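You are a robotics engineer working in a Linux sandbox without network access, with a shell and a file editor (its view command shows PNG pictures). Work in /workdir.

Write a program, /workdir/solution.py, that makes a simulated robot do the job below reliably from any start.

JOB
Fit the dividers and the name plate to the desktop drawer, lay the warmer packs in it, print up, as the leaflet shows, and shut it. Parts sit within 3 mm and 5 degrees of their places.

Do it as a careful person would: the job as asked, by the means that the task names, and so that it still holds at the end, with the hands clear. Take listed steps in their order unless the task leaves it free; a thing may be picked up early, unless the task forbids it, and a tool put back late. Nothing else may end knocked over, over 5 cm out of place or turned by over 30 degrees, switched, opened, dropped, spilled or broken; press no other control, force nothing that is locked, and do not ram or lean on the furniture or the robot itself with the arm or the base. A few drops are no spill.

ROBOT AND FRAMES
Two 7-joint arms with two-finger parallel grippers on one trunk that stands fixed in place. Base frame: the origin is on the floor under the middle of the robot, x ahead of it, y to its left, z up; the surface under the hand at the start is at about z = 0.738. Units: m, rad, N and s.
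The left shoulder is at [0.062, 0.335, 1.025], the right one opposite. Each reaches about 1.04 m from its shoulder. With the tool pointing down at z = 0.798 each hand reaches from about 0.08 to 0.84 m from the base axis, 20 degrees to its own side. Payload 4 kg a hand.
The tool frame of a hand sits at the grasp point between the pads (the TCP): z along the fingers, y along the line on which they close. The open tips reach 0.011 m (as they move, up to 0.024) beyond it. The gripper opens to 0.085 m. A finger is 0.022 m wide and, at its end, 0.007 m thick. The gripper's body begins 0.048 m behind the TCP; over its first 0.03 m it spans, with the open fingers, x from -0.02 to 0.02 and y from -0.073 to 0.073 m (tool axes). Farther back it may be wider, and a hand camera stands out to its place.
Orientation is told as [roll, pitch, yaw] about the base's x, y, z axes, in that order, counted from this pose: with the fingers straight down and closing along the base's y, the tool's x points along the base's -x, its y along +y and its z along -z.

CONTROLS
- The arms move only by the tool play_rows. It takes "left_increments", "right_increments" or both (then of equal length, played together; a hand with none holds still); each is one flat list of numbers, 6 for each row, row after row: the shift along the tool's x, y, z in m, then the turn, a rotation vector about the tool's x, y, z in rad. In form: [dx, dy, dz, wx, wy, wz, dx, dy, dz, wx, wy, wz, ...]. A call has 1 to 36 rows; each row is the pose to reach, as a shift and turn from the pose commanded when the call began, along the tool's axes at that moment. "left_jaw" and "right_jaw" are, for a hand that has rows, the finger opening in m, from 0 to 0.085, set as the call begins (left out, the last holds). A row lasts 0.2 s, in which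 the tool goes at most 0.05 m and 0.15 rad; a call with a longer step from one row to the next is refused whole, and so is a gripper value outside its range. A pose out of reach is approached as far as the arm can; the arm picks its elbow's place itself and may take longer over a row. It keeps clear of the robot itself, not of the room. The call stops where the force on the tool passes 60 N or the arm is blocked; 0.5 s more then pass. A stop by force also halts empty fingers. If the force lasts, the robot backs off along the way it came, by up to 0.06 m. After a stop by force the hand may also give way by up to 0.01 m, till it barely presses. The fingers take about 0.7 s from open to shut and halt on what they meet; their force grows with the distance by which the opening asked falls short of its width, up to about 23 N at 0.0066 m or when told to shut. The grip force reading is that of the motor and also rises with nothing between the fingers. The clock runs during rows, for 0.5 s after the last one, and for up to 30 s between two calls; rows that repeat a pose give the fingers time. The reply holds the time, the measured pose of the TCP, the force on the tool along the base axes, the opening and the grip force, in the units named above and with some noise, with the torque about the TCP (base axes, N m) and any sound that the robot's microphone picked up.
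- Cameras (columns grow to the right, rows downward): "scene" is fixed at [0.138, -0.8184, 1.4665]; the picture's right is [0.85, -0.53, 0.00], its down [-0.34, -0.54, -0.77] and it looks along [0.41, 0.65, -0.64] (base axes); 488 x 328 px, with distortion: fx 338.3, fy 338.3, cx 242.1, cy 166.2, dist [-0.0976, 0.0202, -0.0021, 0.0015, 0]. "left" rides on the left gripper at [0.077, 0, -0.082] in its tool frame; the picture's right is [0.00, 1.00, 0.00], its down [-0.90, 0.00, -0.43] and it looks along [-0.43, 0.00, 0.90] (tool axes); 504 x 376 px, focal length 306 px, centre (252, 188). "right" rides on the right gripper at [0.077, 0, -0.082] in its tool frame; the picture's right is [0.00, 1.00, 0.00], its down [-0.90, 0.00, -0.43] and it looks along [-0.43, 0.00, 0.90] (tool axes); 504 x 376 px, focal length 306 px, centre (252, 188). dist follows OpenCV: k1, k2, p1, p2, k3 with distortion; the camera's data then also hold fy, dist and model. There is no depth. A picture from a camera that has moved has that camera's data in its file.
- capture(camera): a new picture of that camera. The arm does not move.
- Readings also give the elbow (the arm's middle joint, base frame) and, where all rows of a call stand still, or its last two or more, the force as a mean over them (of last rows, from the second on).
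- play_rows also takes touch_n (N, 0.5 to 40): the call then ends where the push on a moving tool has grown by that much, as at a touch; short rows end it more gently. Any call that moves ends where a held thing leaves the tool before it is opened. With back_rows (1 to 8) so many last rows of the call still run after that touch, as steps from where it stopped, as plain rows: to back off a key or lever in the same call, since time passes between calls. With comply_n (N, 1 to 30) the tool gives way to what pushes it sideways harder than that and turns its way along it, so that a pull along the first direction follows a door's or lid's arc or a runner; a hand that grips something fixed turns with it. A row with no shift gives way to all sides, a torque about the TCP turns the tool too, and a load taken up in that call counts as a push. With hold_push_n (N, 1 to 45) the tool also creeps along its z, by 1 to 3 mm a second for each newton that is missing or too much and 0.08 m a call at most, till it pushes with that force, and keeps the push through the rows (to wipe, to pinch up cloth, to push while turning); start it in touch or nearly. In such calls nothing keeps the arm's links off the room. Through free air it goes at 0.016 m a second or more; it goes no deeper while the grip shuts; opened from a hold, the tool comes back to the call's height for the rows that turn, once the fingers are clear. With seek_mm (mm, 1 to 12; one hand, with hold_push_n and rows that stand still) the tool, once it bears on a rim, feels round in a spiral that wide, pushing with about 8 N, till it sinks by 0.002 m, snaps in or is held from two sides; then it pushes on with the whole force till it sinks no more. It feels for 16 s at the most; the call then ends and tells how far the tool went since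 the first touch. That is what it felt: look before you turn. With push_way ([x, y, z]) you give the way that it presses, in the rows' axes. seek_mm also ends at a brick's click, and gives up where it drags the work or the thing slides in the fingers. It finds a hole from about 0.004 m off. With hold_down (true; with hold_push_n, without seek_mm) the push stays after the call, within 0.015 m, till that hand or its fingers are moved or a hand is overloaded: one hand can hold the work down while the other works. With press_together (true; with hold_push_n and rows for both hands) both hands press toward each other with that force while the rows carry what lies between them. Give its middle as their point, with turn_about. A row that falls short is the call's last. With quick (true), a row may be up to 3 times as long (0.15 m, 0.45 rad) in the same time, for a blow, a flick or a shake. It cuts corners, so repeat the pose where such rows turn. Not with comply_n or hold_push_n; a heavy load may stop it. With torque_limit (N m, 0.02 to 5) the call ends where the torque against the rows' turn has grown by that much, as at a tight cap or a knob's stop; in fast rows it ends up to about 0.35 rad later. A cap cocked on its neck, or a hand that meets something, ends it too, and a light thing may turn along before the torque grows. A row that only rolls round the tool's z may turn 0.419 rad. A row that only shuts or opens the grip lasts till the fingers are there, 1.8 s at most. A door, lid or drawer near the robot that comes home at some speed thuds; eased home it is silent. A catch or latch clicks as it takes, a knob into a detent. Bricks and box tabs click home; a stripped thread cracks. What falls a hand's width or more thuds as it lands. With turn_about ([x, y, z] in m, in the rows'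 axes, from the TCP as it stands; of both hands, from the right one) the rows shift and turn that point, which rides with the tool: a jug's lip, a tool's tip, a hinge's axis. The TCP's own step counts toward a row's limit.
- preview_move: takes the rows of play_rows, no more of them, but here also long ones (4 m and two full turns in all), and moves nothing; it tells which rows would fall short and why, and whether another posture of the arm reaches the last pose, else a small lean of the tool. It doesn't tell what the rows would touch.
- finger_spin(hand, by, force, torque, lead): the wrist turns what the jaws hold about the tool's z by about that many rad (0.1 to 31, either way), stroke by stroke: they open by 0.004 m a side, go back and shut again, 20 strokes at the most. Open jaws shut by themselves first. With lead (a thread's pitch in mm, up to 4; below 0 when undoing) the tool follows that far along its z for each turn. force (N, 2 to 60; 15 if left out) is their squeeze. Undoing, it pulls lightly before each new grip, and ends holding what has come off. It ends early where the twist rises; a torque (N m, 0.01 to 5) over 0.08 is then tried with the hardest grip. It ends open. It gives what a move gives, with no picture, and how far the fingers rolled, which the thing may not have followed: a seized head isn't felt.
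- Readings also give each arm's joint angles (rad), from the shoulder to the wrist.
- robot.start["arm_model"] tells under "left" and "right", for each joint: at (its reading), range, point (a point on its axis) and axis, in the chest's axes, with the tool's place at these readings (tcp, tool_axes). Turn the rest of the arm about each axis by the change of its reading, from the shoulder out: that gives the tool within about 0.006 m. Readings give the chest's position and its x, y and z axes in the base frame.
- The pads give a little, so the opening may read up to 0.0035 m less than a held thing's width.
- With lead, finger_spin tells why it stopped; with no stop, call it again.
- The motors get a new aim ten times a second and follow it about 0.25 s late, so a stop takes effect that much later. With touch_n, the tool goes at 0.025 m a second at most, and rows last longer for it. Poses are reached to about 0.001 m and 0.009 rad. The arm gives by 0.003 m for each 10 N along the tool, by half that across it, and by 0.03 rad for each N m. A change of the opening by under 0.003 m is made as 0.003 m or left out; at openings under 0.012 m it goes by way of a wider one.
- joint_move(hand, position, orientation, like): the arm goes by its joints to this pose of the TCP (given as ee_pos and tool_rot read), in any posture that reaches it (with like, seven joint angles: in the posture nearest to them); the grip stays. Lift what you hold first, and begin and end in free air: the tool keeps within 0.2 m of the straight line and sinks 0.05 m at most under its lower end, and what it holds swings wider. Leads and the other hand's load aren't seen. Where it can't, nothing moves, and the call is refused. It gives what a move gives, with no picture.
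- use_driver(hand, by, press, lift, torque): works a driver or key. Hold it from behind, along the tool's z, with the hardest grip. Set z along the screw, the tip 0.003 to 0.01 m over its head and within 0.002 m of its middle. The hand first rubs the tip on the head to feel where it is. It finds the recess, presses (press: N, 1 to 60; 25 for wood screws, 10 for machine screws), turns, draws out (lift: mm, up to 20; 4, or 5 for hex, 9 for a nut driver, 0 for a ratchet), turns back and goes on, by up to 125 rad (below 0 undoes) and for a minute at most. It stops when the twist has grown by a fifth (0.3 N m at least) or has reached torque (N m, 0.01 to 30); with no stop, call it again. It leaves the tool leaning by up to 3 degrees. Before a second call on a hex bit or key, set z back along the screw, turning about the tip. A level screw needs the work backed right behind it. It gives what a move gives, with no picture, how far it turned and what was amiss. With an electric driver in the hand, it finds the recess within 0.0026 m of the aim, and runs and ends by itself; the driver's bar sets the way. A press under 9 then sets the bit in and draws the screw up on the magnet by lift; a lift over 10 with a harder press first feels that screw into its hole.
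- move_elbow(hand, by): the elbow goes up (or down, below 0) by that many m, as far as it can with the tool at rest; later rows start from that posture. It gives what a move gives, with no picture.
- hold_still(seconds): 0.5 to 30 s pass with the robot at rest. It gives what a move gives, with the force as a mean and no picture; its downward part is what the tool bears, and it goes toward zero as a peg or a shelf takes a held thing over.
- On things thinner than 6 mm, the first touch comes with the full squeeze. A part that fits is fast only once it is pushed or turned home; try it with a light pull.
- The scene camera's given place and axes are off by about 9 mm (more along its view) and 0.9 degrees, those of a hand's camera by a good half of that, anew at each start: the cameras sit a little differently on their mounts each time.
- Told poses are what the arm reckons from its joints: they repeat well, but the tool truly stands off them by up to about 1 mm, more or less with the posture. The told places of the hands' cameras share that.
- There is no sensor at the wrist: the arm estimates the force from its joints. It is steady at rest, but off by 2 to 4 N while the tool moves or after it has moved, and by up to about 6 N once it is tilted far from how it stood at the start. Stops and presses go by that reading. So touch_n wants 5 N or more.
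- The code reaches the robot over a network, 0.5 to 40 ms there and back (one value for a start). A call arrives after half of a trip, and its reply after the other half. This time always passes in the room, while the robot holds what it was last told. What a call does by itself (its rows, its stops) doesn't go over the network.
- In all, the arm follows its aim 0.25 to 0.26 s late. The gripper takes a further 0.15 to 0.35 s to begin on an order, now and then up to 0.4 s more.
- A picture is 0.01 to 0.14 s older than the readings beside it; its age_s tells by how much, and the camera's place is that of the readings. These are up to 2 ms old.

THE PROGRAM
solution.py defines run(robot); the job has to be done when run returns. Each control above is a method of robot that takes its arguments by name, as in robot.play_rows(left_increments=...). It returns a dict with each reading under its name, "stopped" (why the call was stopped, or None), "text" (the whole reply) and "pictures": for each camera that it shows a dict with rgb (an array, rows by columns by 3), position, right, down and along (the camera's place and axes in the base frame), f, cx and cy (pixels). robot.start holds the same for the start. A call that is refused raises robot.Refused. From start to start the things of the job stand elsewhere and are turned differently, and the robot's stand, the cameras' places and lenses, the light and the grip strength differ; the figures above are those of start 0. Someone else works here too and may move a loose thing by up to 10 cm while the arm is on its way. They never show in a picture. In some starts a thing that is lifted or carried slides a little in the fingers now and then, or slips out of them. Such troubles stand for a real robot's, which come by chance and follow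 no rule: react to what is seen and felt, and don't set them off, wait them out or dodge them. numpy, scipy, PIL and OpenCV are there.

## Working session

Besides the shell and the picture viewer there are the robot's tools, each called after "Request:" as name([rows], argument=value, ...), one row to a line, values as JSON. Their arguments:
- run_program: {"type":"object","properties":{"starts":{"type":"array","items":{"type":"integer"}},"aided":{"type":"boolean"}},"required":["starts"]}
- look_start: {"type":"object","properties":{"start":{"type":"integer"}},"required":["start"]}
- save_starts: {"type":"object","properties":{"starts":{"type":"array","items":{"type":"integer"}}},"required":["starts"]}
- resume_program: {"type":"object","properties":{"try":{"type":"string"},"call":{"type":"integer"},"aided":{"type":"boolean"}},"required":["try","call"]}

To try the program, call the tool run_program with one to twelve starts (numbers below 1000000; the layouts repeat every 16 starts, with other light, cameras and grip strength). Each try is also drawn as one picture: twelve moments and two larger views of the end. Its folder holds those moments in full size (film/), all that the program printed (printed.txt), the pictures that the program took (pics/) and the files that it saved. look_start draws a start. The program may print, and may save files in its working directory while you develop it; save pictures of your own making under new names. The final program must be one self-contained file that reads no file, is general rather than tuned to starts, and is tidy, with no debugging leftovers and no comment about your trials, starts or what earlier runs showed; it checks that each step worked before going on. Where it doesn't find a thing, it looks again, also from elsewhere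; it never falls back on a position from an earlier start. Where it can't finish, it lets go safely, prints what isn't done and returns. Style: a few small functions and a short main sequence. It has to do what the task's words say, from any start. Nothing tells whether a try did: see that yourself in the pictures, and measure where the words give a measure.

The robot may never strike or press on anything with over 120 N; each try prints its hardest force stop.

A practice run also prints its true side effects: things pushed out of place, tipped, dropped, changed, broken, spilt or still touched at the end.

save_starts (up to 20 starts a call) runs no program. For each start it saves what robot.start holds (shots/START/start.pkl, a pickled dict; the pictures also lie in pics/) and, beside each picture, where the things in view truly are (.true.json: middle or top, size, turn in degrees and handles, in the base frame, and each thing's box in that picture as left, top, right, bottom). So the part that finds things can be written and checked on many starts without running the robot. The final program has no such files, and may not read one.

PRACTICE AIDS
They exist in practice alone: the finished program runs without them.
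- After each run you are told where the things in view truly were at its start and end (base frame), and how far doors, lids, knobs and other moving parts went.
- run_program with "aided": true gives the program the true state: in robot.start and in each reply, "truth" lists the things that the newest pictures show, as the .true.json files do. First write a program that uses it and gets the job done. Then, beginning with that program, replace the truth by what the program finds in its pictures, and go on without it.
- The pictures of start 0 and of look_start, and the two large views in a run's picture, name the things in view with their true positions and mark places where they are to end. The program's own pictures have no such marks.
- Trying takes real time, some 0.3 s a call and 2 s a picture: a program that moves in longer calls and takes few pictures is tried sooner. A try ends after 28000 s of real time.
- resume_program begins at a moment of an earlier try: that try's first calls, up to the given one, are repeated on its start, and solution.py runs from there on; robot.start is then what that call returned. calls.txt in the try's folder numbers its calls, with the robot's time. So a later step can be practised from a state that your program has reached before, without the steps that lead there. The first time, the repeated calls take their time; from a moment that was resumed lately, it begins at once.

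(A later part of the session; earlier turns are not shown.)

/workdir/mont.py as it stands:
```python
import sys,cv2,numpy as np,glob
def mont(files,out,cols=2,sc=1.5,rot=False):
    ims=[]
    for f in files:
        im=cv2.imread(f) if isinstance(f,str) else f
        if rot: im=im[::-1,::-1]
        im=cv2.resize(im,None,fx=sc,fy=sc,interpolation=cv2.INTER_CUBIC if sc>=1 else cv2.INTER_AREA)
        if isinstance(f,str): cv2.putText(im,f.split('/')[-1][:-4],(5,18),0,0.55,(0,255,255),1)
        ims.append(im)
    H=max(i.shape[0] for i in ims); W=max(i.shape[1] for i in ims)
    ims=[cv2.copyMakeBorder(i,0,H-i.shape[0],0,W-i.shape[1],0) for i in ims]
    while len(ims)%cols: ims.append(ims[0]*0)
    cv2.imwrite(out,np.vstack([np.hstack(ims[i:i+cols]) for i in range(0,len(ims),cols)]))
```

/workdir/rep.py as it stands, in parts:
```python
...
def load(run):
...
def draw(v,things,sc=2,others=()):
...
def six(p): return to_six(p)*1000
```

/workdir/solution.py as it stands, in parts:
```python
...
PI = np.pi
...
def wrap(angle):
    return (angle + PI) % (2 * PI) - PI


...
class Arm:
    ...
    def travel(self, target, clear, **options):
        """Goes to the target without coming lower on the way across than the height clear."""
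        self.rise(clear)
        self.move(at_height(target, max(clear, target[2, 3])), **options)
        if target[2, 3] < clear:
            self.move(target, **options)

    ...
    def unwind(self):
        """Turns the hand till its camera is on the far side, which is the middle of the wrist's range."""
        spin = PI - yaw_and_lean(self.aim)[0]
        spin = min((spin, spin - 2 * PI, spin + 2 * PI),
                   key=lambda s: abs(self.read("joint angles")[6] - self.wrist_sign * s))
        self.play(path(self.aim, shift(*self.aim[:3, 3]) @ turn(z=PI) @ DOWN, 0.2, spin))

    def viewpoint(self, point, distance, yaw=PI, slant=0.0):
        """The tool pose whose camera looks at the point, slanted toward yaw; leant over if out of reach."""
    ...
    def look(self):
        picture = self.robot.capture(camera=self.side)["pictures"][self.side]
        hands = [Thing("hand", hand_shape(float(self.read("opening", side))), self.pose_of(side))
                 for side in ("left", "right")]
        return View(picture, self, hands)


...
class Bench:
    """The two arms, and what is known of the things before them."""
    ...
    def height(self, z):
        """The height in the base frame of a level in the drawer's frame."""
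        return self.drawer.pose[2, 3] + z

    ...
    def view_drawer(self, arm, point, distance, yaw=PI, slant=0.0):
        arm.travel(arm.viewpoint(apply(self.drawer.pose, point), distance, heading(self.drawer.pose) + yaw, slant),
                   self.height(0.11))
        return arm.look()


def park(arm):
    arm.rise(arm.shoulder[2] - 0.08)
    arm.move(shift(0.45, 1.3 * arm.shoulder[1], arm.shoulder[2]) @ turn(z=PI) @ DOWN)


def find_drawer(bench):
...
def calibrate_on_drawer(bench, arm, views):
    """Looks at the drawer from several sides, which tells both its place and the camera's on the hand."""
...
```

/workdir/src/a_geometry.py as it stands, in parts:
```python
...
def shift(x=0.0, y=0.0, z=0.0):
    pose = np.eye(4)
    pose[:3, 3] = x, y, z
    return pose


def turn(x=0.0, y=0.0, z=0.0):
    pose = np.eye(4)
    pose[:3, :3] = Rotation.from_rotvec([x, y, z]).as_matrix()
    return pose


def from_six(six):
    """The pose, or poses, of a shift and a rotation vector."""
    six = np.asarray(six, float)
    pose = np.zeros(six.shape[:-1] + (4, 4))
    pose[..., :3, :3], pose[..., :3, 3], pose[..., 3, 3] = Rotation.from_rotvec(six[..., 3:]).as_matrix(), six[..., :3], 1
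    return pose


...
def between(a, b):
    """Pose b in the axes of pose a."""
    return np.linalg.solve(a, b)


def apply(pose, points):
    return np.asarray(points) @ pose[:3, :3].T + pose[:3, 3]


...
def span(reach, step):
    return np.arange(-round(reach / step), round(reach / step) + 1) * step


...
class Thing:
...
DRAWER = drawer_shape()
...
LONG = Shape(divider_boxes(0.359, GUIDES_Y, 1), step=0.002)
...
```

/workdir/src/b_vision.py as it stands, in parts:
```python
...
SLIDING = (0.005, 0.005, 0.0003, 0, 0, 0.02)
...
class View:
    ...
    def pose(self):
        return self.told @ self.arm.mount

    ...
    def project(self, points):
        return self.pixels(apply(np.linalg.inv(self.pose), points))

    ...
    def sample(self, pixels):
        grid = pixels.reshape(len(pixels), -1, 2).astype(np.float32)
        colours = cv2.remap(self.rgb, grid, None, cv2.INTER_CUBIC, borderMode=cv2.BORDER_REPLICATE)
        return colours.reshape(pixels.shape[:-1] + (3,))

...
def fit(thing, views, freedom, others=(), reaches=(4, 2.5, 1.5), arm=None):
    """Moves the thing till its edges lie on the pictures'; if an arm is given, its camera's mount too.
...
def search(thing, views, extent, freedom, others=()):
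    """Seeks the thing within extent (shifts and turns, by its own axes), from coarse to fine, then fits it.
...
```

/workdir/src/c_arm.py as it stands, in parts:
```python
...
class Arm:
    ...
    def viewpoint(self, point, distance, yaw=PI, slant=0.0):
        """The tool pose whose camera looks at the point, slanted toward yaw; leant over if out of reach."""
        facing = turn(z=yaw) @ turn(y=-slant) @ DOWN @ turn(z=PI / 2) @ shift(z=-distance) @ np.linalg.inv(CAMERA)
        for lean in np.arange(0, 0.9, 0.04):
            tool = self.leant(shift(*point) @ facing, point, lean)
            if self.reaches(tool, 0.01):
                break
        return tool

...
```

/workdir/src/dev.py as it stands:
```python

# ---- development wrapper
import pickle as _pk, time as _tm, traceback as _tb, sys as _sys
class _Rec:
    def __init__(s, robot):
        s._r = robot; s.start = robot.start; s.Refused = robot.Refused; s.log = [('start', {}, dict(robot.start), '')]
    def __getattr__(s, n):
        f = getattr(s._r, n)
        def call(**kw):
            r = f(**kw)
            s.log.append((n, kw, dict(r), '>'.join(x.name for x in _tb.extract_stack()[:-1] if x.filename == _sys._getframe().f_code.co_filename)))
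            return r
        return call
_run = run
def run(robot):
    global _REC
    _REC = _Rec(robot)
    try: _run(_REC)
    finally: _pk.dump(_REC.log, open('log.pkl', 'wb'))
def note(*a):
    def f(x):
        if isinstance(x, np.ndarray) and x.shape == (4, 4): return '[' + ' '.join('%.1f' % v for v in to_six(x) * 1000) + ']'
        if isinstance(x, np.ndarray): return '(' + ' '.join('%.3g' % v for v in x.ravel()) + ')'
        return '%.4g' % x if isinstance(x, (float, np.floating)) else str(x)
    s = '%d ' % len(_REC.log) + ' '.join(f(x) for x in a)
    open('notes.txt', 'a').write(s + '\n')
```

View /workdir/my/a.png

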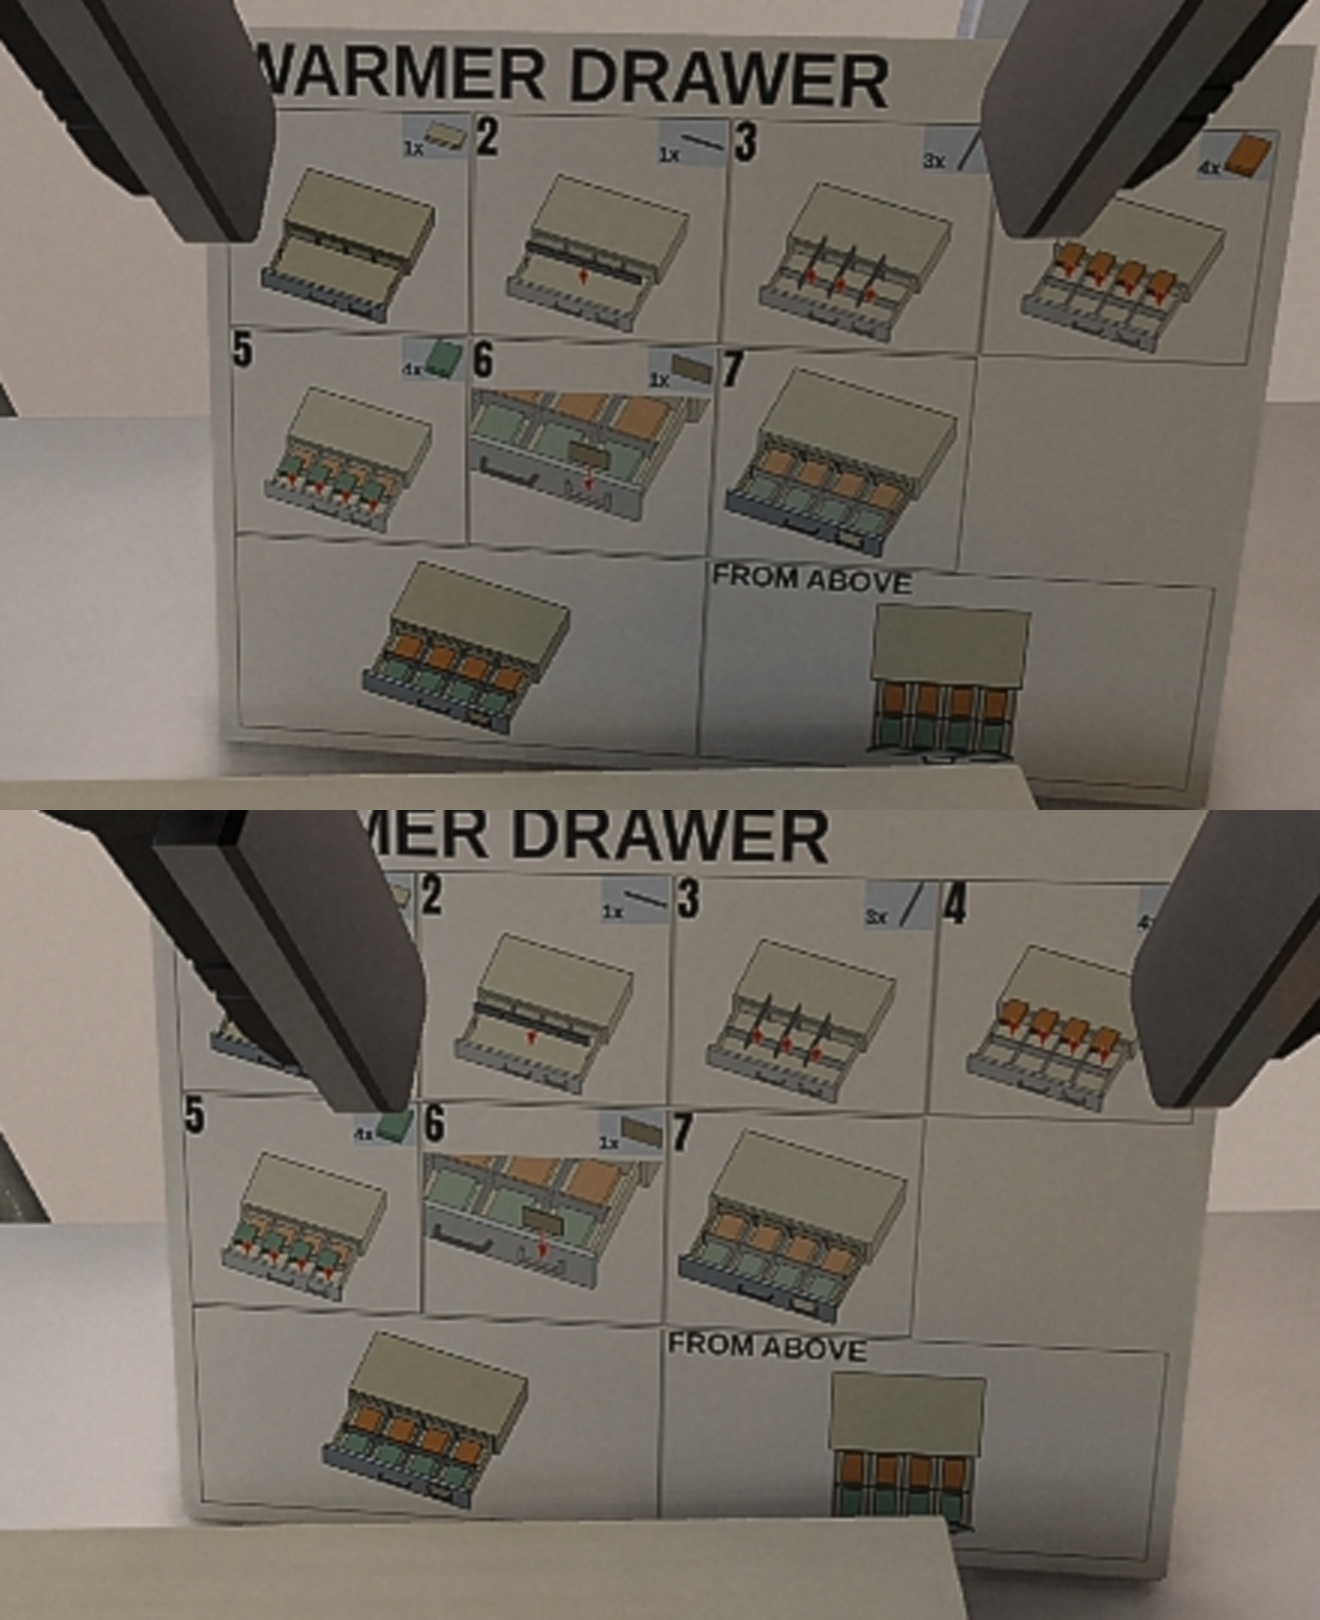

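```bash
cd /workdir && cat > ex6.py <<'E'
def run(robot):
    b=Bench(robot); L,R=b.left,b.right
    L.unwind(); R.unwind(); park(R)
    find_drawer(b); park(L)
    calibrate_on_drawer(b,R,[])
    v=b.view_drawer(R,(0.05,-0.33,0),0.45)
    T=robot.capture(camera='right')['truth']
    for t in T:
        if 'pack' in t['name']:
            yaw=PI+wrap(2*np.radians(t['yaw']+90))/2
            R.travel(R.viewpoint(t['centre'],0.2,yaw,-0.25),b.height(0.08)); R.look()
E
cat src/[a-d]_*.py ex6.py src/dev.py > solution.py
```

```text
(no output)
```

Request:
run_program(starts=[11,9,3], aided=true)

```text
start 11: the program crashed; ended at 47 s after 21 calls; force stops 0; side effects: none; picture: runs/011_start11/film.png
truly, at the start (base frame, m): long divider middle [0.623, 0.322, 0.765], turned -14.0 degrees; short divider middle [0.555, 0.376, 0.765], turned -14.0 degrees; short divider middle [0.563, 0.41, 0.765], turned -14.0 degrees; short divider middle [0.572, 0.444, 0.765], turned -14.0 degrees; foot warmer pack middle [0.389, -0.215, 0.759], turned -93.0 degrees; foot warmer pack middle [0.472, -0.312, 0.759], turned -94.0 degrees; foot warmer pack middle [0.564, -0.321, 0.759], turned 87.0 degrees; foot warmer pack middle [0.664, -0.243, 0.759], turned -92.0 degrees; hand warmer pack middle [0.381, -0.303, 0.759], turned -100.0 degrees; hand warmer pack middle [0.481, -0.225, 0.759], turned 82.0 degrees; hand warmer pack middle [0.573, -0.234, 0.759], turned -99.0 degrees; hand warmer pack middle [0.752, -0.356, 0.756], turned -139.0 degrees; warmer tray middle [0.522, -0.273, 0.748], turned -96.0 degrees; desktop drawer middle [0.507, 0.062, 0.771], slid to 0.1783 (shut 0.0, open 0.2); desktop drawer unit middle [0.724, 0.031, 0.779], turned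 -98.0 degrees
truly, at the end (base frame, m): long divider middle [0.623, 0.322, 0.765], turned -14.0 degrees; short divider middle [0.555, 0.376, 0.765], turned -14.0 degrees; short divider middle [0.563, 0.41, 0.765], turned -14.0 degrees; short divider middle [0.572, 0.444, 0.765], turned -14.0 degrees; name plate middle [0.714, 0.392, 0.767], turned -104.0 degrees; foot warmer pack middle [0.389, -0.215, 0.759], turned -93.0 degrees; foot warmer pack middle [0.472, -0.312, 0.759], turned -94.0 degrees; foot warmer pack middle [0.564, -0.321, 0.759], turned 87.0 degrees; foot warmer pack middle [0.664, -0.243, 0.759], turned -92.0 degrees; hand warmer pack middle [0.381, -0.303, 0.759], turned -100.0 degrees; hand warmer pack middle [0.481, -0.225, 0.759], turned 82.0 degrees; hand warmer pack middle [0.573, -0.234, 0.759], turned -99.0 degrees; hand warmer pack middle [0.752, -0.356, 0.756], turned -139.0 degrees; warmer tray middle [0.522, -0.273, 0.748], turned -96.0 degrees; divider tray middle [0.638, 0.38, 0.752], turned -104.0 degrees; desktop drawer middle [0.507, 0.062, 0.771], slid to 0.1783 (shut 0.0, open 0.2)
truly, parts that move: desktop drawer slides from 0 (shut) to 200 (open) mm: 178.3 at the start, 178.3 to 178.3 on the way, 178.3 at the end
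Traceback (most recent call last):
  File "solution.py", line 731, in run
    try: _run(_REC)
         ~~~~^^^^^^
  File "solution.py", line 713, in run
    R.travel(R.viewpoint(t['centre'],0.2,yaw,-0.25),b.height(0.08)); R.look()
    ~~~~~~~~^^^^^^^^^^^^^^^^^^^^^^^^^^^^^^^^^^^^^^^^^^^^^^^^^^^^^^^
  File "solution.py", line 509, in travel
    self.move(at_height(target, max(clear, target[2, 3])), **options)
    ~~~~~~~~~^^^^^^^^^^^^^^^^^^^^^^^^^^^^^^^^^^^^^^^^^^^^^^^^^^^^^^^^
  File "solution.py", line 500, in move
    raise Trouble(f"the {self.side} hand does not get to {np.round(target[:3, 3], 3)}")
<run_path>.Trouble: the right hand does not get to [ 0.291 -0.227  0.84 ]

start 9: the program crashed; ended at 48 s after 21 calls; force stops 0; side effects: none; picture: runs/011_start9/film.png
truly, at the start (base frame, m): long divider middle [0.678, 0.258, 0.754], turned -8.0 degrees; short divider middle [0.603, 0.303, 0.754], turned -8.0 degrees; short divider middle [0.608, 0.338, 0.754], turned -8.0 degrees; short divider middle [0.612, 0.373, 0.754], turned -8.0 degrees; name plate middle [0.759, 0.338, 0.756], turned -98.0 degrees; foot warmer pack middle [0.414, -0.236, 0.748], turned -98.0 degrees; foot warmer pack middle [0.487, -0.34, 0.748], turned -99.0 degrees; foot warmer pack middle [0.577, -0.358, 0.748], turned 82.0 degrees; foot warmer pack middle [0.789, -0.298, 0.742], turned 167.0 degrees; hand warmer pack middle [0.397, -0.322, 0.748], turned -105.0 degrees; hand warmer pack middle [0.504, -0.254, 0.748], turned 77.0 degrees; hand warmer pack middle [0.594, -0.272, 0.748], turned -104.0 degrees; hand warmer pack middle [0.794, -0.436, 0.742], turned 6.0 degrees; desktop drawer middle [0.522, 0.02, 0.76], slid to 0.1908 (shut 0.0, open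 0.2); warmer tray middle [0.541, -0.306, 0.737], turned -101.0 degrees
truly, at the end (base frame, m): long divider middle [0.678, 0.258, 0.754], turned -8.0 degrees; short divider middle [0.603, 0.303, 0.754], turned -8.0 degrees; short divider middle [0.608, 0.338, 0.754], turned -8.0 degrees; short divider middle [0.612, 0.373, 0.754], turned -8.0 degrees; name plate middle [0.759, 0.338, 0.756], turned -98.0 degrees; foot warmer pack middle [0.414, -0.236, 0.748], turned -98.0 degrees; foot warmer pack middle [0.487, -0.34, 0.748], turned -99.0 degrees; foot warmer pack middle [0.577, -0.358, 0.748], turned 82.0 degrees; foot warmer pack middle [0.789, -0.298, 0.742], turned 167.0 degrees; hand warmer pack middle [0.397, -0.322, 0.748], turned -105.0 degrees; hand warmer pack middle [0.504, -0.254, 0.748], turned 77.0 degrees; hand warmer pack middle [0.594, -0.272, 0.748], turned -104.0 degrees; hand warmer pack middle [0.794, -0.436, 0.742], turned 6.0 degrees; warmer tray middle [0.541, -0.306, 0.737], turned -101.0 degrees; divider tray middle [0.686, 0.317, 0.741], turned -98.0 degrees; desktop drawer middle [0.522, 0.02, 0.76], slid to 0.1908 (shut 0.0, open 0.2)
truly, parts that move: desktop drawer slides from 0 (shut) to 200 (open) mm: 190.8 at the start, 190.8 to 190.8 on the way, 190.8 at the end
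Traceback (most recent call last):
  File "solution.py", line 731, in run
    try: _run(_REC)
         ~~~~^^^^^^
  File "solution.py", line 713, in run
    R.travel(R.viewpoint(t['centre'],0.2,yaw,-0.25),b.height(0.08)); R.look()
    ~~~~~~~~^^^^^^^^^^^^^^^^^^^^^^^^^^^^^^^^^^^^^^^^^^^^^^^^^^^^^^^
  File "solution.py", line 509, in travel
    self.move(at_height(target, max(clear, target[2, 3])), **options)
    ~~~~~~~~~^^^^^^^^^^^^^^^^^^^^^^^^^^^^^^^^^^^^^^^^^^^^^^^^^^^^^^^^
  File "solution.py", line 500, in move
    raise Trouble(f"the {self.side} hand does not get to {np.round(target[:3, 3], 3)}")
<run_path>.Trouble: the right hand does not get to [ 0.316 -0.24   0.829]

start 3: the program crashed; ended at 48 s after 21 calls; force stops 0; side effects: none; picture: runs/011_start3/film.png
truly, at the start (base frame, m): long divider middle [0.566, 0.344, 0.767], turned -5.0 degrees; short divider middle [0.49, 0.387, 0.767], turned -5.0 degrees; short divider middle [0.493, 0.421, 0.767], turned -5.0 degrees; short divider middle [0.497, 0.456, 0.767], turned -5.0 degrees; name plate middle [0.645, 0.427, 0.769], turned -95.0 degrees; foot warmer pack middle [0.447, -0.261, 0.761], turned -82.0 degrees; foot warmer pack middle [0.546, -0.341, 0.761], turned -83.0 degrees; foot warmer pack middle [0.638, -0.333, 0.761], turned 98.0 degrees; foot warmer pack middle [0.722, -0.238, 0.761], turned -81.0 degrees; hand warmer pack middle [0.443, -0.336, 0.761], turned -83.0 degrees; hand warmer pack middle [0.539, -0.253, 0.761], turned 93.0 degrees; hand warmer pack middle [0.63, -0.246, 0.761], turned -88.0 degrees; hand warmer pack middle [0.73, -0.326, 0.761], turned -87.0 degrees; desktop drawer middle [0.5, 0.043, 0.772], slid to 0.1779 (shut 0.0, open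 0.2); divider tray middle [0.572, 0.404, 0.754], turned -95.0 degrees; warmer tray middle [0.588, -0.293, 0.75], turned -85.0 degrees
truly, at the end (base frame, m): long divider middle [0.566, 0.344, 0.767], turned -5.0 degrees; short divider middle [0.49, 0.387, 0.767], turned -5.0 degrees; short divider middle [0.493, 0.421, 0.767], turned -5.0 degrees; short divider middle [0.497, 0.456, 0.767], turned -5.0 degrees; name plate middle [0.645, 0.427, 0.769], turned -95.0 degrees; foot warmer pack middle [0.447, -0.261, 0.761], turned -82.0 degrees; foot warmer pack middle [0.546, -0.341, 0.761], turned -83.0 degrees; foot warmer pack middle [0.638, -0.333, 0.761], turned 98.0 degrees; foot warmer pack middle [0.722, -0.238, 0.761], turned -81.0 degrees; hand warmer pack middle [0.443, -0.336, 0.761], turned -83.0 degrees; hand warmer pack middle [0.539, -0.253, 0.761], turned 93.0 degrees; hand warmer pack middle [0.63, -0.246, 0.761], turned -88.0 degrees; hand warmer pack middle [0.73, -0.326, 0.761], turned -87.0 degrees; warmer tray middle [0.588, -0.293, 0.75], turned -85.0 degrees; divider tray middle [0.572, 0.404, 0.754], turned -95.0 degrees; desktop drawer middle [0.5, 0.043, 0.772], slid to 0.1779 (shut 0.0, open 0.2)
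truly, parts that move: desktop drawer slides from 0 (shut) to 200 (open) mm: 177.9 at the start, 177.9 to 177.9 on the way, 177.9 at the end
Traceback (most recent call last):
  File "solution.py", line 731, in run
    try: _run(_REC)
         ~~~~^^^^^^
  File "solution.py", line 713, in run
    R.travel(R.viewpoint(t['centre'],0.2,yaw,-0.25),b.height(0.08)); R.look()
    ~~~~~~~~^^^^^^^^^^^^^^^^^^^^^^^^^^^^^^^^^^^^^^^^^^^^^^^^^^^^^^^
  File "solution.py", line 509, in travel
    self.move(at_height(target, max(clear, target[2, 3])), **options)
    ~~~~~~~~~^^^^^^^^^^^^^^^^^^^^^^^^^^^^^^^^^^^^^^^^^^^^^^^^^^^^^^^^
  File "solution.py", line 500, in move
    raise Trouble(f"the {self.side} hand does not get to {np.round(target[:3, 3], 3)}")
<run_path>.Trouble: the right hand does not get to [ 0.35  -0.277  0.841]
```

```bash
cd /workdir && cat runs/011*/notes.txt; cat > t3.py <<'E'
from rep import *
ims=[]
for r in ('011_start11','011_start9','011_start3'):
    log,arms,V=load(r)
    ims+=[draw(v,[],1) for v in V[6:14]]
mont(ims,'my/a.png',4,0.75)
E
python t3.py
```

```text
6 drawer 0.8344 [543.4 50.8 746.7 0.0 0.0 -141.2]
15 calibrated right 0.867 [2.4 -3.2 0.7 -12.0 -10.3 13.6] [541.7 57.4 760.0 0.0 0.0 -141.6] 0.1788
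6 drawer 0.8849 [535.0 52.1 753.8 0.0 0.0 60.6]
15 calibrated right 0.8107 [3.9 -2.9 -7.3 -7.1 -9.0 2.3] [535.7 45.9 761.0 0.0 0.0 61.3] 0.1784
6 drawer 0.9157 [560.2 13.2 739.7 0.0 0.0 -169.9]
15 calibrated right 0.7901 [-0.7 -3.7 -2.1 4.9 -3.8 3.9] [556.9 14.1 749.1 0.0 0.0 -172.7] 0.1913
```

View /workdir/my/a.png

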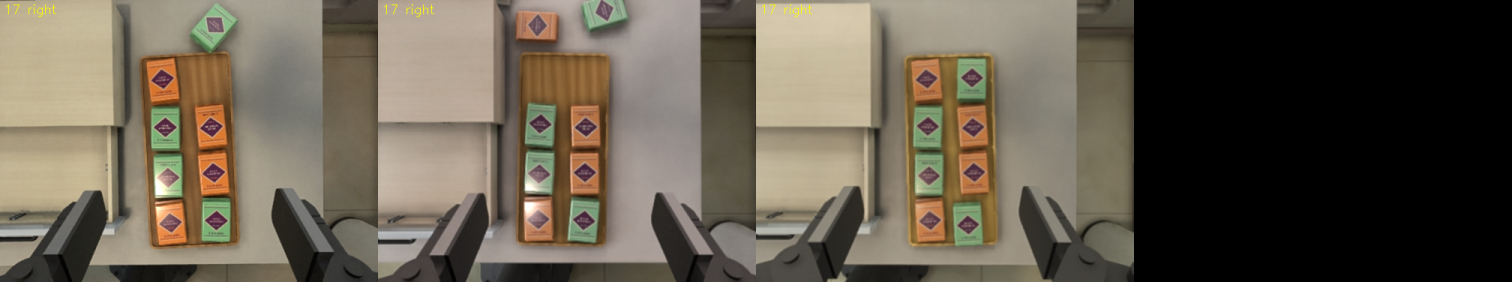

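```bash
cd /workdir && sed -i 's/for lean in np.arange(0, 0.9, 0.04):/for lean in sorted(span(0.88, 0.04), key=abs):/' src/c_arm.py && sed -i 's/yaw,-0.25/yaw,0.25/' ex6.py && cat src/[a-d]_*.py ex6.py src/dev.py > solution.py
```

```text
(no output)
```

Request:
run_program(starts=[11,9,3], aided=true)

```text
start 11: the program ran to its end; ended at 58 s after 33 calls; force stops 0; side effects: none; picture: runs/012_start11/film.png
truly, at the start (base frame, m): long divider middle [0.623, 0.322, 0.765], turned -14.0 degrees; short divider middle [0.555, 0.376, 0.765], turned -14.0 degrees; short divider middle [0.563, 0.41, 0.765], turned -14.0 degrees; short divider middle [0.572, 0.444, 0.765], turned -14.0 degrees; foot warmer pack middle [0.389, -0.215, 0.759], turned -93.0 degrees; foot warmer pack middle [0.472, -0.312, 0.759], turned -94.0 degrees; foot warmer pack middle [0.564, -0.321, 0.759], turned 87.0 degrees; foot warmer pack middle [0.664, -0.243, 0.759], turned -92.0 degrees; hand warmer pack middle [0.381, -0.303, 0.759], turned -100.0 degrees; hand warmer pack middle [0.481, -0.225, 0.759], turned 82.0 degrees; hand warmer pack middle [0.573, -0.234, 0.759], turned -99.0 degrees; hand warmer pack middle [0.752, -0.356, 0.756], turned -139.0 degrees; warmer tray middle [0.522, -0.273, 0.748], turned -96.0 degrees; desktop drawer middle [0.507, 0.062, 0.771], slid to 0.1783 (shut 0.0, open 0.2); desktop drawer unit middle [0.724, 0.031, 0.779], turned -98.0 degrees
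truly, at the end (base frame, m): long divider middle [0.623, 0.322, 0.765], turned -14.0 degrees; short divider middle [0.555, 0.376, 0.765], turned -14.0 degrees; short divider middle [0.563, 0.41, 0.765], turned -14.0 degrees; short divider middle [0.572, 0.444, 0.765], turned -14.0 degrees; name plate middle [0.714, 0.392, 0.767], turned -104.0 degrees; foot warmer pack middle [0.389, -0.215, 0.759], turned -93.0 degrees; foot warmer pack middle [0.472, -0.312, 0.759], turned -94.0 degrees; foot warmer pack middle [0.564, -0.321, 0.759], turned 87.0 degrees; foot warmer pack middle [0.664, -0.243, 0.759], turned -92.0 degrees; hand warmer pack middle [0.381, -0.303, 0.759], turned -100.0 degrees; hand warmer pack middle [0.481, -0.225, 0.759], turned 82.0 degrees; hand warmer pack middle [0.573, -0.234, 0.759], turned -99.0 degrees; hand warmer pack middle [0.752, -0.356, 0.756], turned -139.0 degrees; warmer tray middle [0.522, -0.273, 0.748], turned -96.0 degrees; drawer leaflet middle [0.968, -0.093, 0.876], turned -88.0 degrees; divider tray middle [0.638, 0.38, 0.752], turned -104.0 degrees
truly, parts that move: desktop drawer slides from 0 (shut) to 200 (open) mm: 178.3 at the start, 178.3 to 178.3 on the way, 178.3 at the end

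start 9: the program ran to its end; ended at 61 s after 33 calls; force stops 0; side effects: none; picture: runs/012_start9/film.png
truly, at the start (base frame, m): long divider middle [0.678, 0.258, 0.754], turned -8.0 degrees; short divider middle [0.603, 0.303, 0.754], turned -8.0 degrees; short divider middle [0.608, 0.338, 0.754], turned -8.0 degrees; short divider middle [0.612, 0.373, 0.754], turned -8.0 degrees; name plate middle [0.759, 0.338, 0.756], turned -98.0 degrees; foot warmer pack middle [0.414, -0.236, 0.748], turned -98.0 degrees; foot warmer pack middle [0.487, -0.34, 0.748], turned -99.0 degrees; foot warmer pack middle [0.577, -0.358, 0.748], turned 82.0 degrees; foot warmer pack middle [0.789, -0.298, 0.742], turned 167.0 degrees; hand warmer pack middle [0.397, -0.322, 0.748], turned -105.0 degrees; hand warmer pack middle [0.504, -0.254, 0.748], turned 77.0 degrees; hand warmer pack middle [0.594, -0.272, 0.748], turned -104.0 degrees; hand warmer pack middle [0.794, -0.436, 0.742], turned 6.0 degrees; desktop drawer middle [0.522, 0.02, 0.76], slid to 0.1908 (shut 0.0, open 0.2); warmer tray middle [0.541, -0.306, 0.737], turned -101.0 degrees
truly, at the end (base frame, m): long divider middle [0.678, 0.258, 0.754], turned -8.0 degrees; short divider middle [0.603, 0.303, 0.754], turned -8.0 degrees; short divider middle [0.608, 0.338, 0.754], turned -8.0 degrees; short divider middle [0.612, 0.373, 0.754], turned -8.0 degrees; name plate middle [0.759, 0.338, 0.756], turned -98.0 degrees; foot warmer pack middle [0.414, -0.236, 0.748], turned -98.0 degrees; foot warmer pack middle [0.487, -0.34, 0.748], turned -99.0 degrees; foot warmer pack middle [0.577, -0.358, 0.748], turned 82.0 degrees; foot warmer pack middle [0.789, -0.298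, 0.742], turned 167.0 degrees; hand warmer pack middle [0.397, -0.322, 0.748], turned -105.0 degrees; hand warmer pack middle [0.504, -0.254, 0.748], turned 77.0 degrees; hand warmer pack middle [0.594, -0.272, 0.748], turned -104.0 degrees; hand warmer pack middle [0.794, -0.436, 0.742], turned 6.0 degrees; warmer tray middle [0.541, -0.306, 0.737], turned -101.0 degrees; divider tray middle [0.686, 0.317, 0.741], turned -98.0 degrees; drawer leaflet middle [1.001, -0.081, 0.865], turned -107.0 degrees
truly, parts that move: desktop drawer slides from 0 (shut) to 200 (open) mm: 190.8 at the start, 190.8 to 190.8 on the way, 190.8 at the end

start 3: the program ran to its end; ended at 56 s after 33 calls; force stops 0; side effects: none; picture: runs/012_start3/film.png
truly, at the start (base frame, m): long divider middle [0.566, 0.344, 0.767], turned -5.0 degrees; short divider middle [0.49, 0.387, 0.767], turned -5.0 degrees; short divider middle [0.493, 0.421, 0.767], turned -5.0 degrees; short divider middle [0.497, 0.456, 0.767], turned -5.0 degrees; name plate middle [0.645, 0.427, 0.769], turned -95.0 degrees; foot warmer pack middle [0.447, -0.261, 0.761], turned -82.0 degrees; foot warmer pack middle [0.546, -0.341, 0.761], turned -83.0 degrees; foot warmer pack middle [0.638, -0.333, 0.761], turned 98.0 degrees; foot warmer pack middle [0.722, -0.238, 0.761], turned -81.0 degrees; hand warmer pack middle [0.443, -0.336, 0.761], turned -83.0 degrees; hand warmer pack middle [0.539, -0.253, 0.761], turned 93.0 degrees; hand warmer pack middle [0.63, -0.246, 0.761], turned -88.0 degrees; hand warmer pack middle [0.73, -0.326, 0.761], turned -87.0 degrees; desktop drawer middle [0.5, 0.043, 0.772], slid to 0.1779 (shut 0.0, open 0.2); divider tray middle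 [0.572, 0.404, 0.754], turned -95.0 degrees; warmer tray middle [0.588, -0.293, 0.75], turned -85.0 degrees
truly, at the end (base frame, m): long divider middle [0.566, 0.344, 0.767], turned -5.0 degrees; short divider middle [0.49, 0.387, 0.767], turned -5.0 degrees; short divider middle [0.493, 0.421, 0.767], turned -5.0 degrees; short divider middle [0.497, 0.456, 0.767], turned -5.0 degrees; name plate middle [0.645, 0.427, 0.769], turned -95.0 degrees; foot warmer pack middle [0.447, -0.261, 0.761], turned -82.0 degrees; foot warmer pack middle [0.546, -0.341, 0.761], turned -83.0 degrees; foot warmer pack middle [0.638, -0.333, 0.761], turned 98.0 degrees; foot warmer pack middle [0.722, -0.238, 0.761], turned -81.0 degrees; hand warmer pack middle [0.443, -0.336, 0.761], turned -83.0 degrees; hand warmer pack middle [0.539, -0.253, 0.761], turned 93.0 degrees; hand warmer pack middle [0.63, -0.246, 0.761], turned -88.0 degrees; hand warmer pack middle [0.73, -0.326, 0.761], turned -87.0 degrees; warmer tray middle [0.588, -0.293, 0.75], turned -85.0 degrees; divider tray middle [0.572, 0.404, 0.754], turned -95.0 degrees; desktop drawer unit middle [0.719, 0.056, 0.781], turned -86.0 degrees
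truly, parts that move: desktop drawer slides from 0 (shut) to 200 (open) mm: 177.9 at the start, 177.9 to 177.9 on the way, 177.9 at the end
```

```bash
cd /workdir && cat > t3.py <<'E'
from rep import *
ims=[]
for r in ('012_start11','012_start9','012_start3'):
    log,arms,V=load(r)
    ims+=[draw(v,[],1) for v in V[7:15:2]]
mont(ims,'my/a.png',4,0.85)
E
python t3.py
```

```text
(no output)
```

View /workdir/my/a.png

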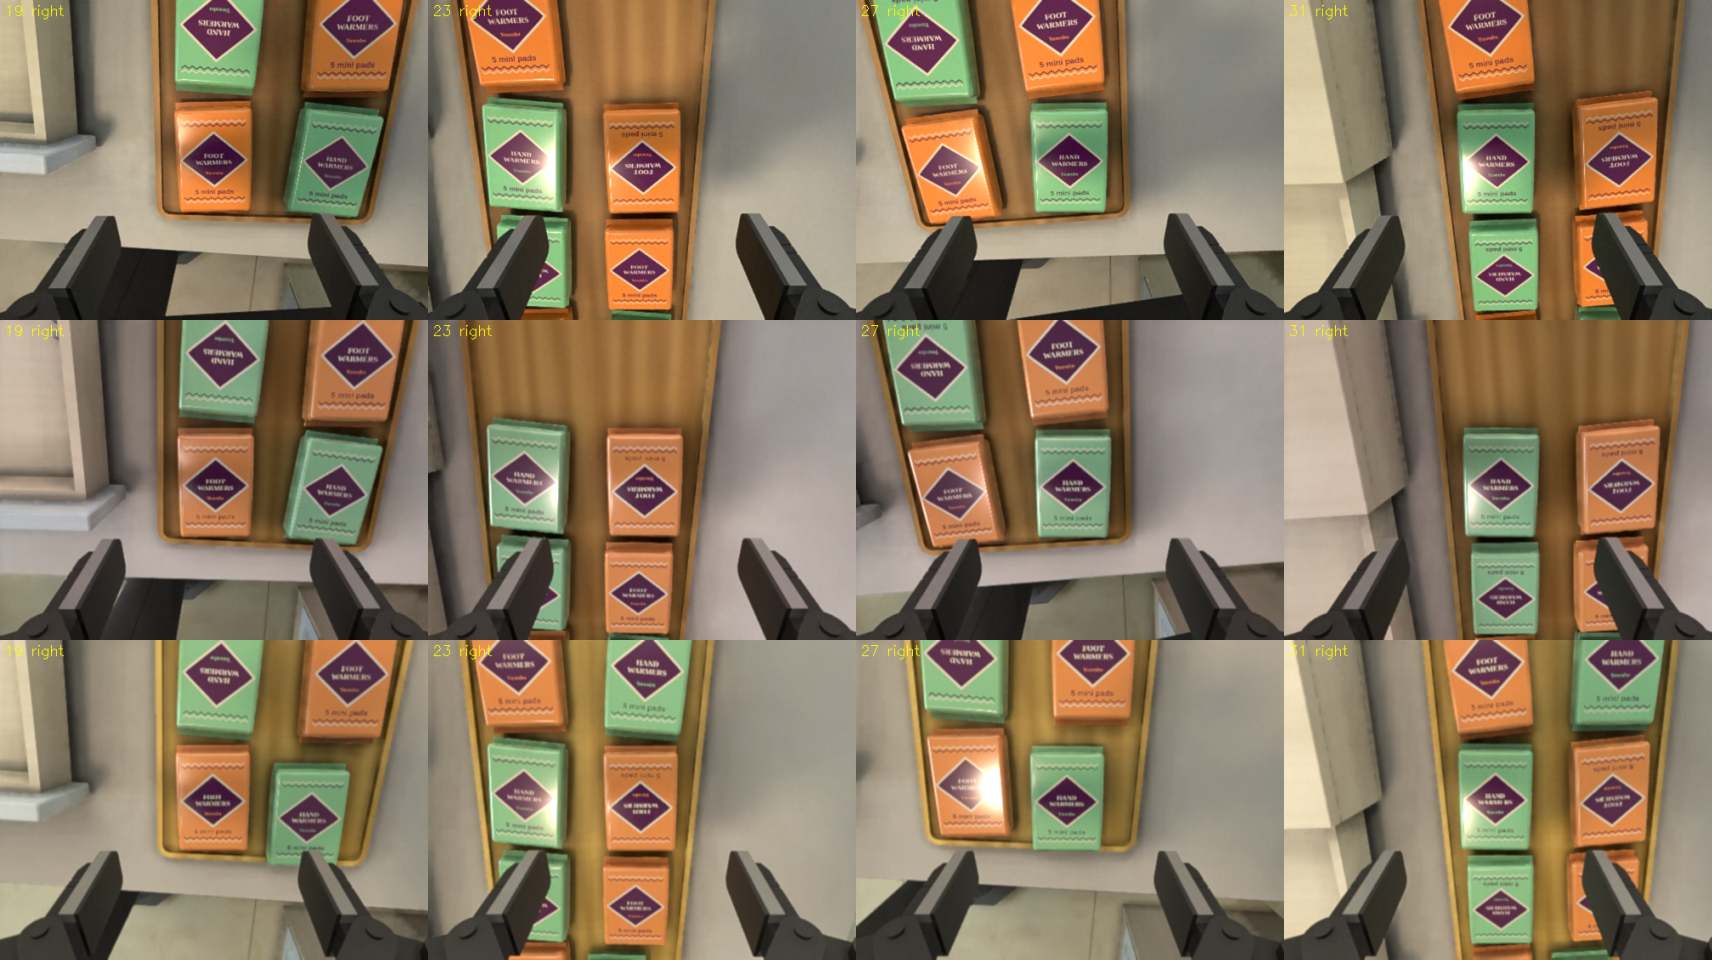

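```bash
cd /workdir && cat > t3.py <<'E'
from rep import *
log,arms,V=load('010_start7')
arms['left'].mount=from_six(np.array([4.9,3.0,7.9,13.3,3.9,1.0])/1000)
v=[v for v in V if v.call==164][0]
D=Thing('d',DRAWER,from_six(np.array([566.0,118.6,758.3,0,0,106.3])/1000))
print(search(D,[v],(0.008,0.003,0,0,0,0),SLIDING),six(D.pose))
Lg=Thing('l',LONG,D.pose@shift(0,0,0.016)@turn(z=PI/2))
print(fit(Lg,[v],(0.0001,0.002,0.002,0.02,0,0.005),[D]),six(between(D.pose,Lg.pose)))
def rect(v,pose,xs,ys,f):
    g=np.stack(np.meshgrid(xs,ys),-1); P=f(g)
    return np.clip(v.sample(v.project(apply(pose,P)))[:,:,::-1]*1.4,0,255).astype(np.uint8)
ims=[]
for vv in (v,V[-1]):
  xs=span(0.015,0.00005)
  ims.append(rect(vv,Lg.pose,xs,span(0.01,0.00005),lambda g:np.dstack([g,np.full(g.shape[:2],0.016)])))
  ims.append(rect(vv,Lg.pose,xs,0.008-span(0.01,0.00005),lambda g:np.dstack([g[...,0],np.full(g.shape[:2],0.002),g[...,1]])))
  ims.append(rect(vv,Lg.pose,xs,0.008-span(0.01,0.00005),lambda g:np.dstack([g[...,0],np.full(g.shape[:2],-0.002),g[...,1]])))
for im in ims:
    for k in range(0,601,20): im[:12 if k%100==0 else 5,k]=(0,255,255)
    for k in range(0,401,20): im[k,:12 if k%100==0 else 5]=(0,255,255)
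mont(ims,'my/a.png',3,0.8)
E
python t3.py
```

```text
0.7093023255813954 [563.35 118.12 758.04   0.     0.   105.55]
0.7697368421052632 [   1.31    0.     16.36   -0.03   -0.04 1571.84]
```

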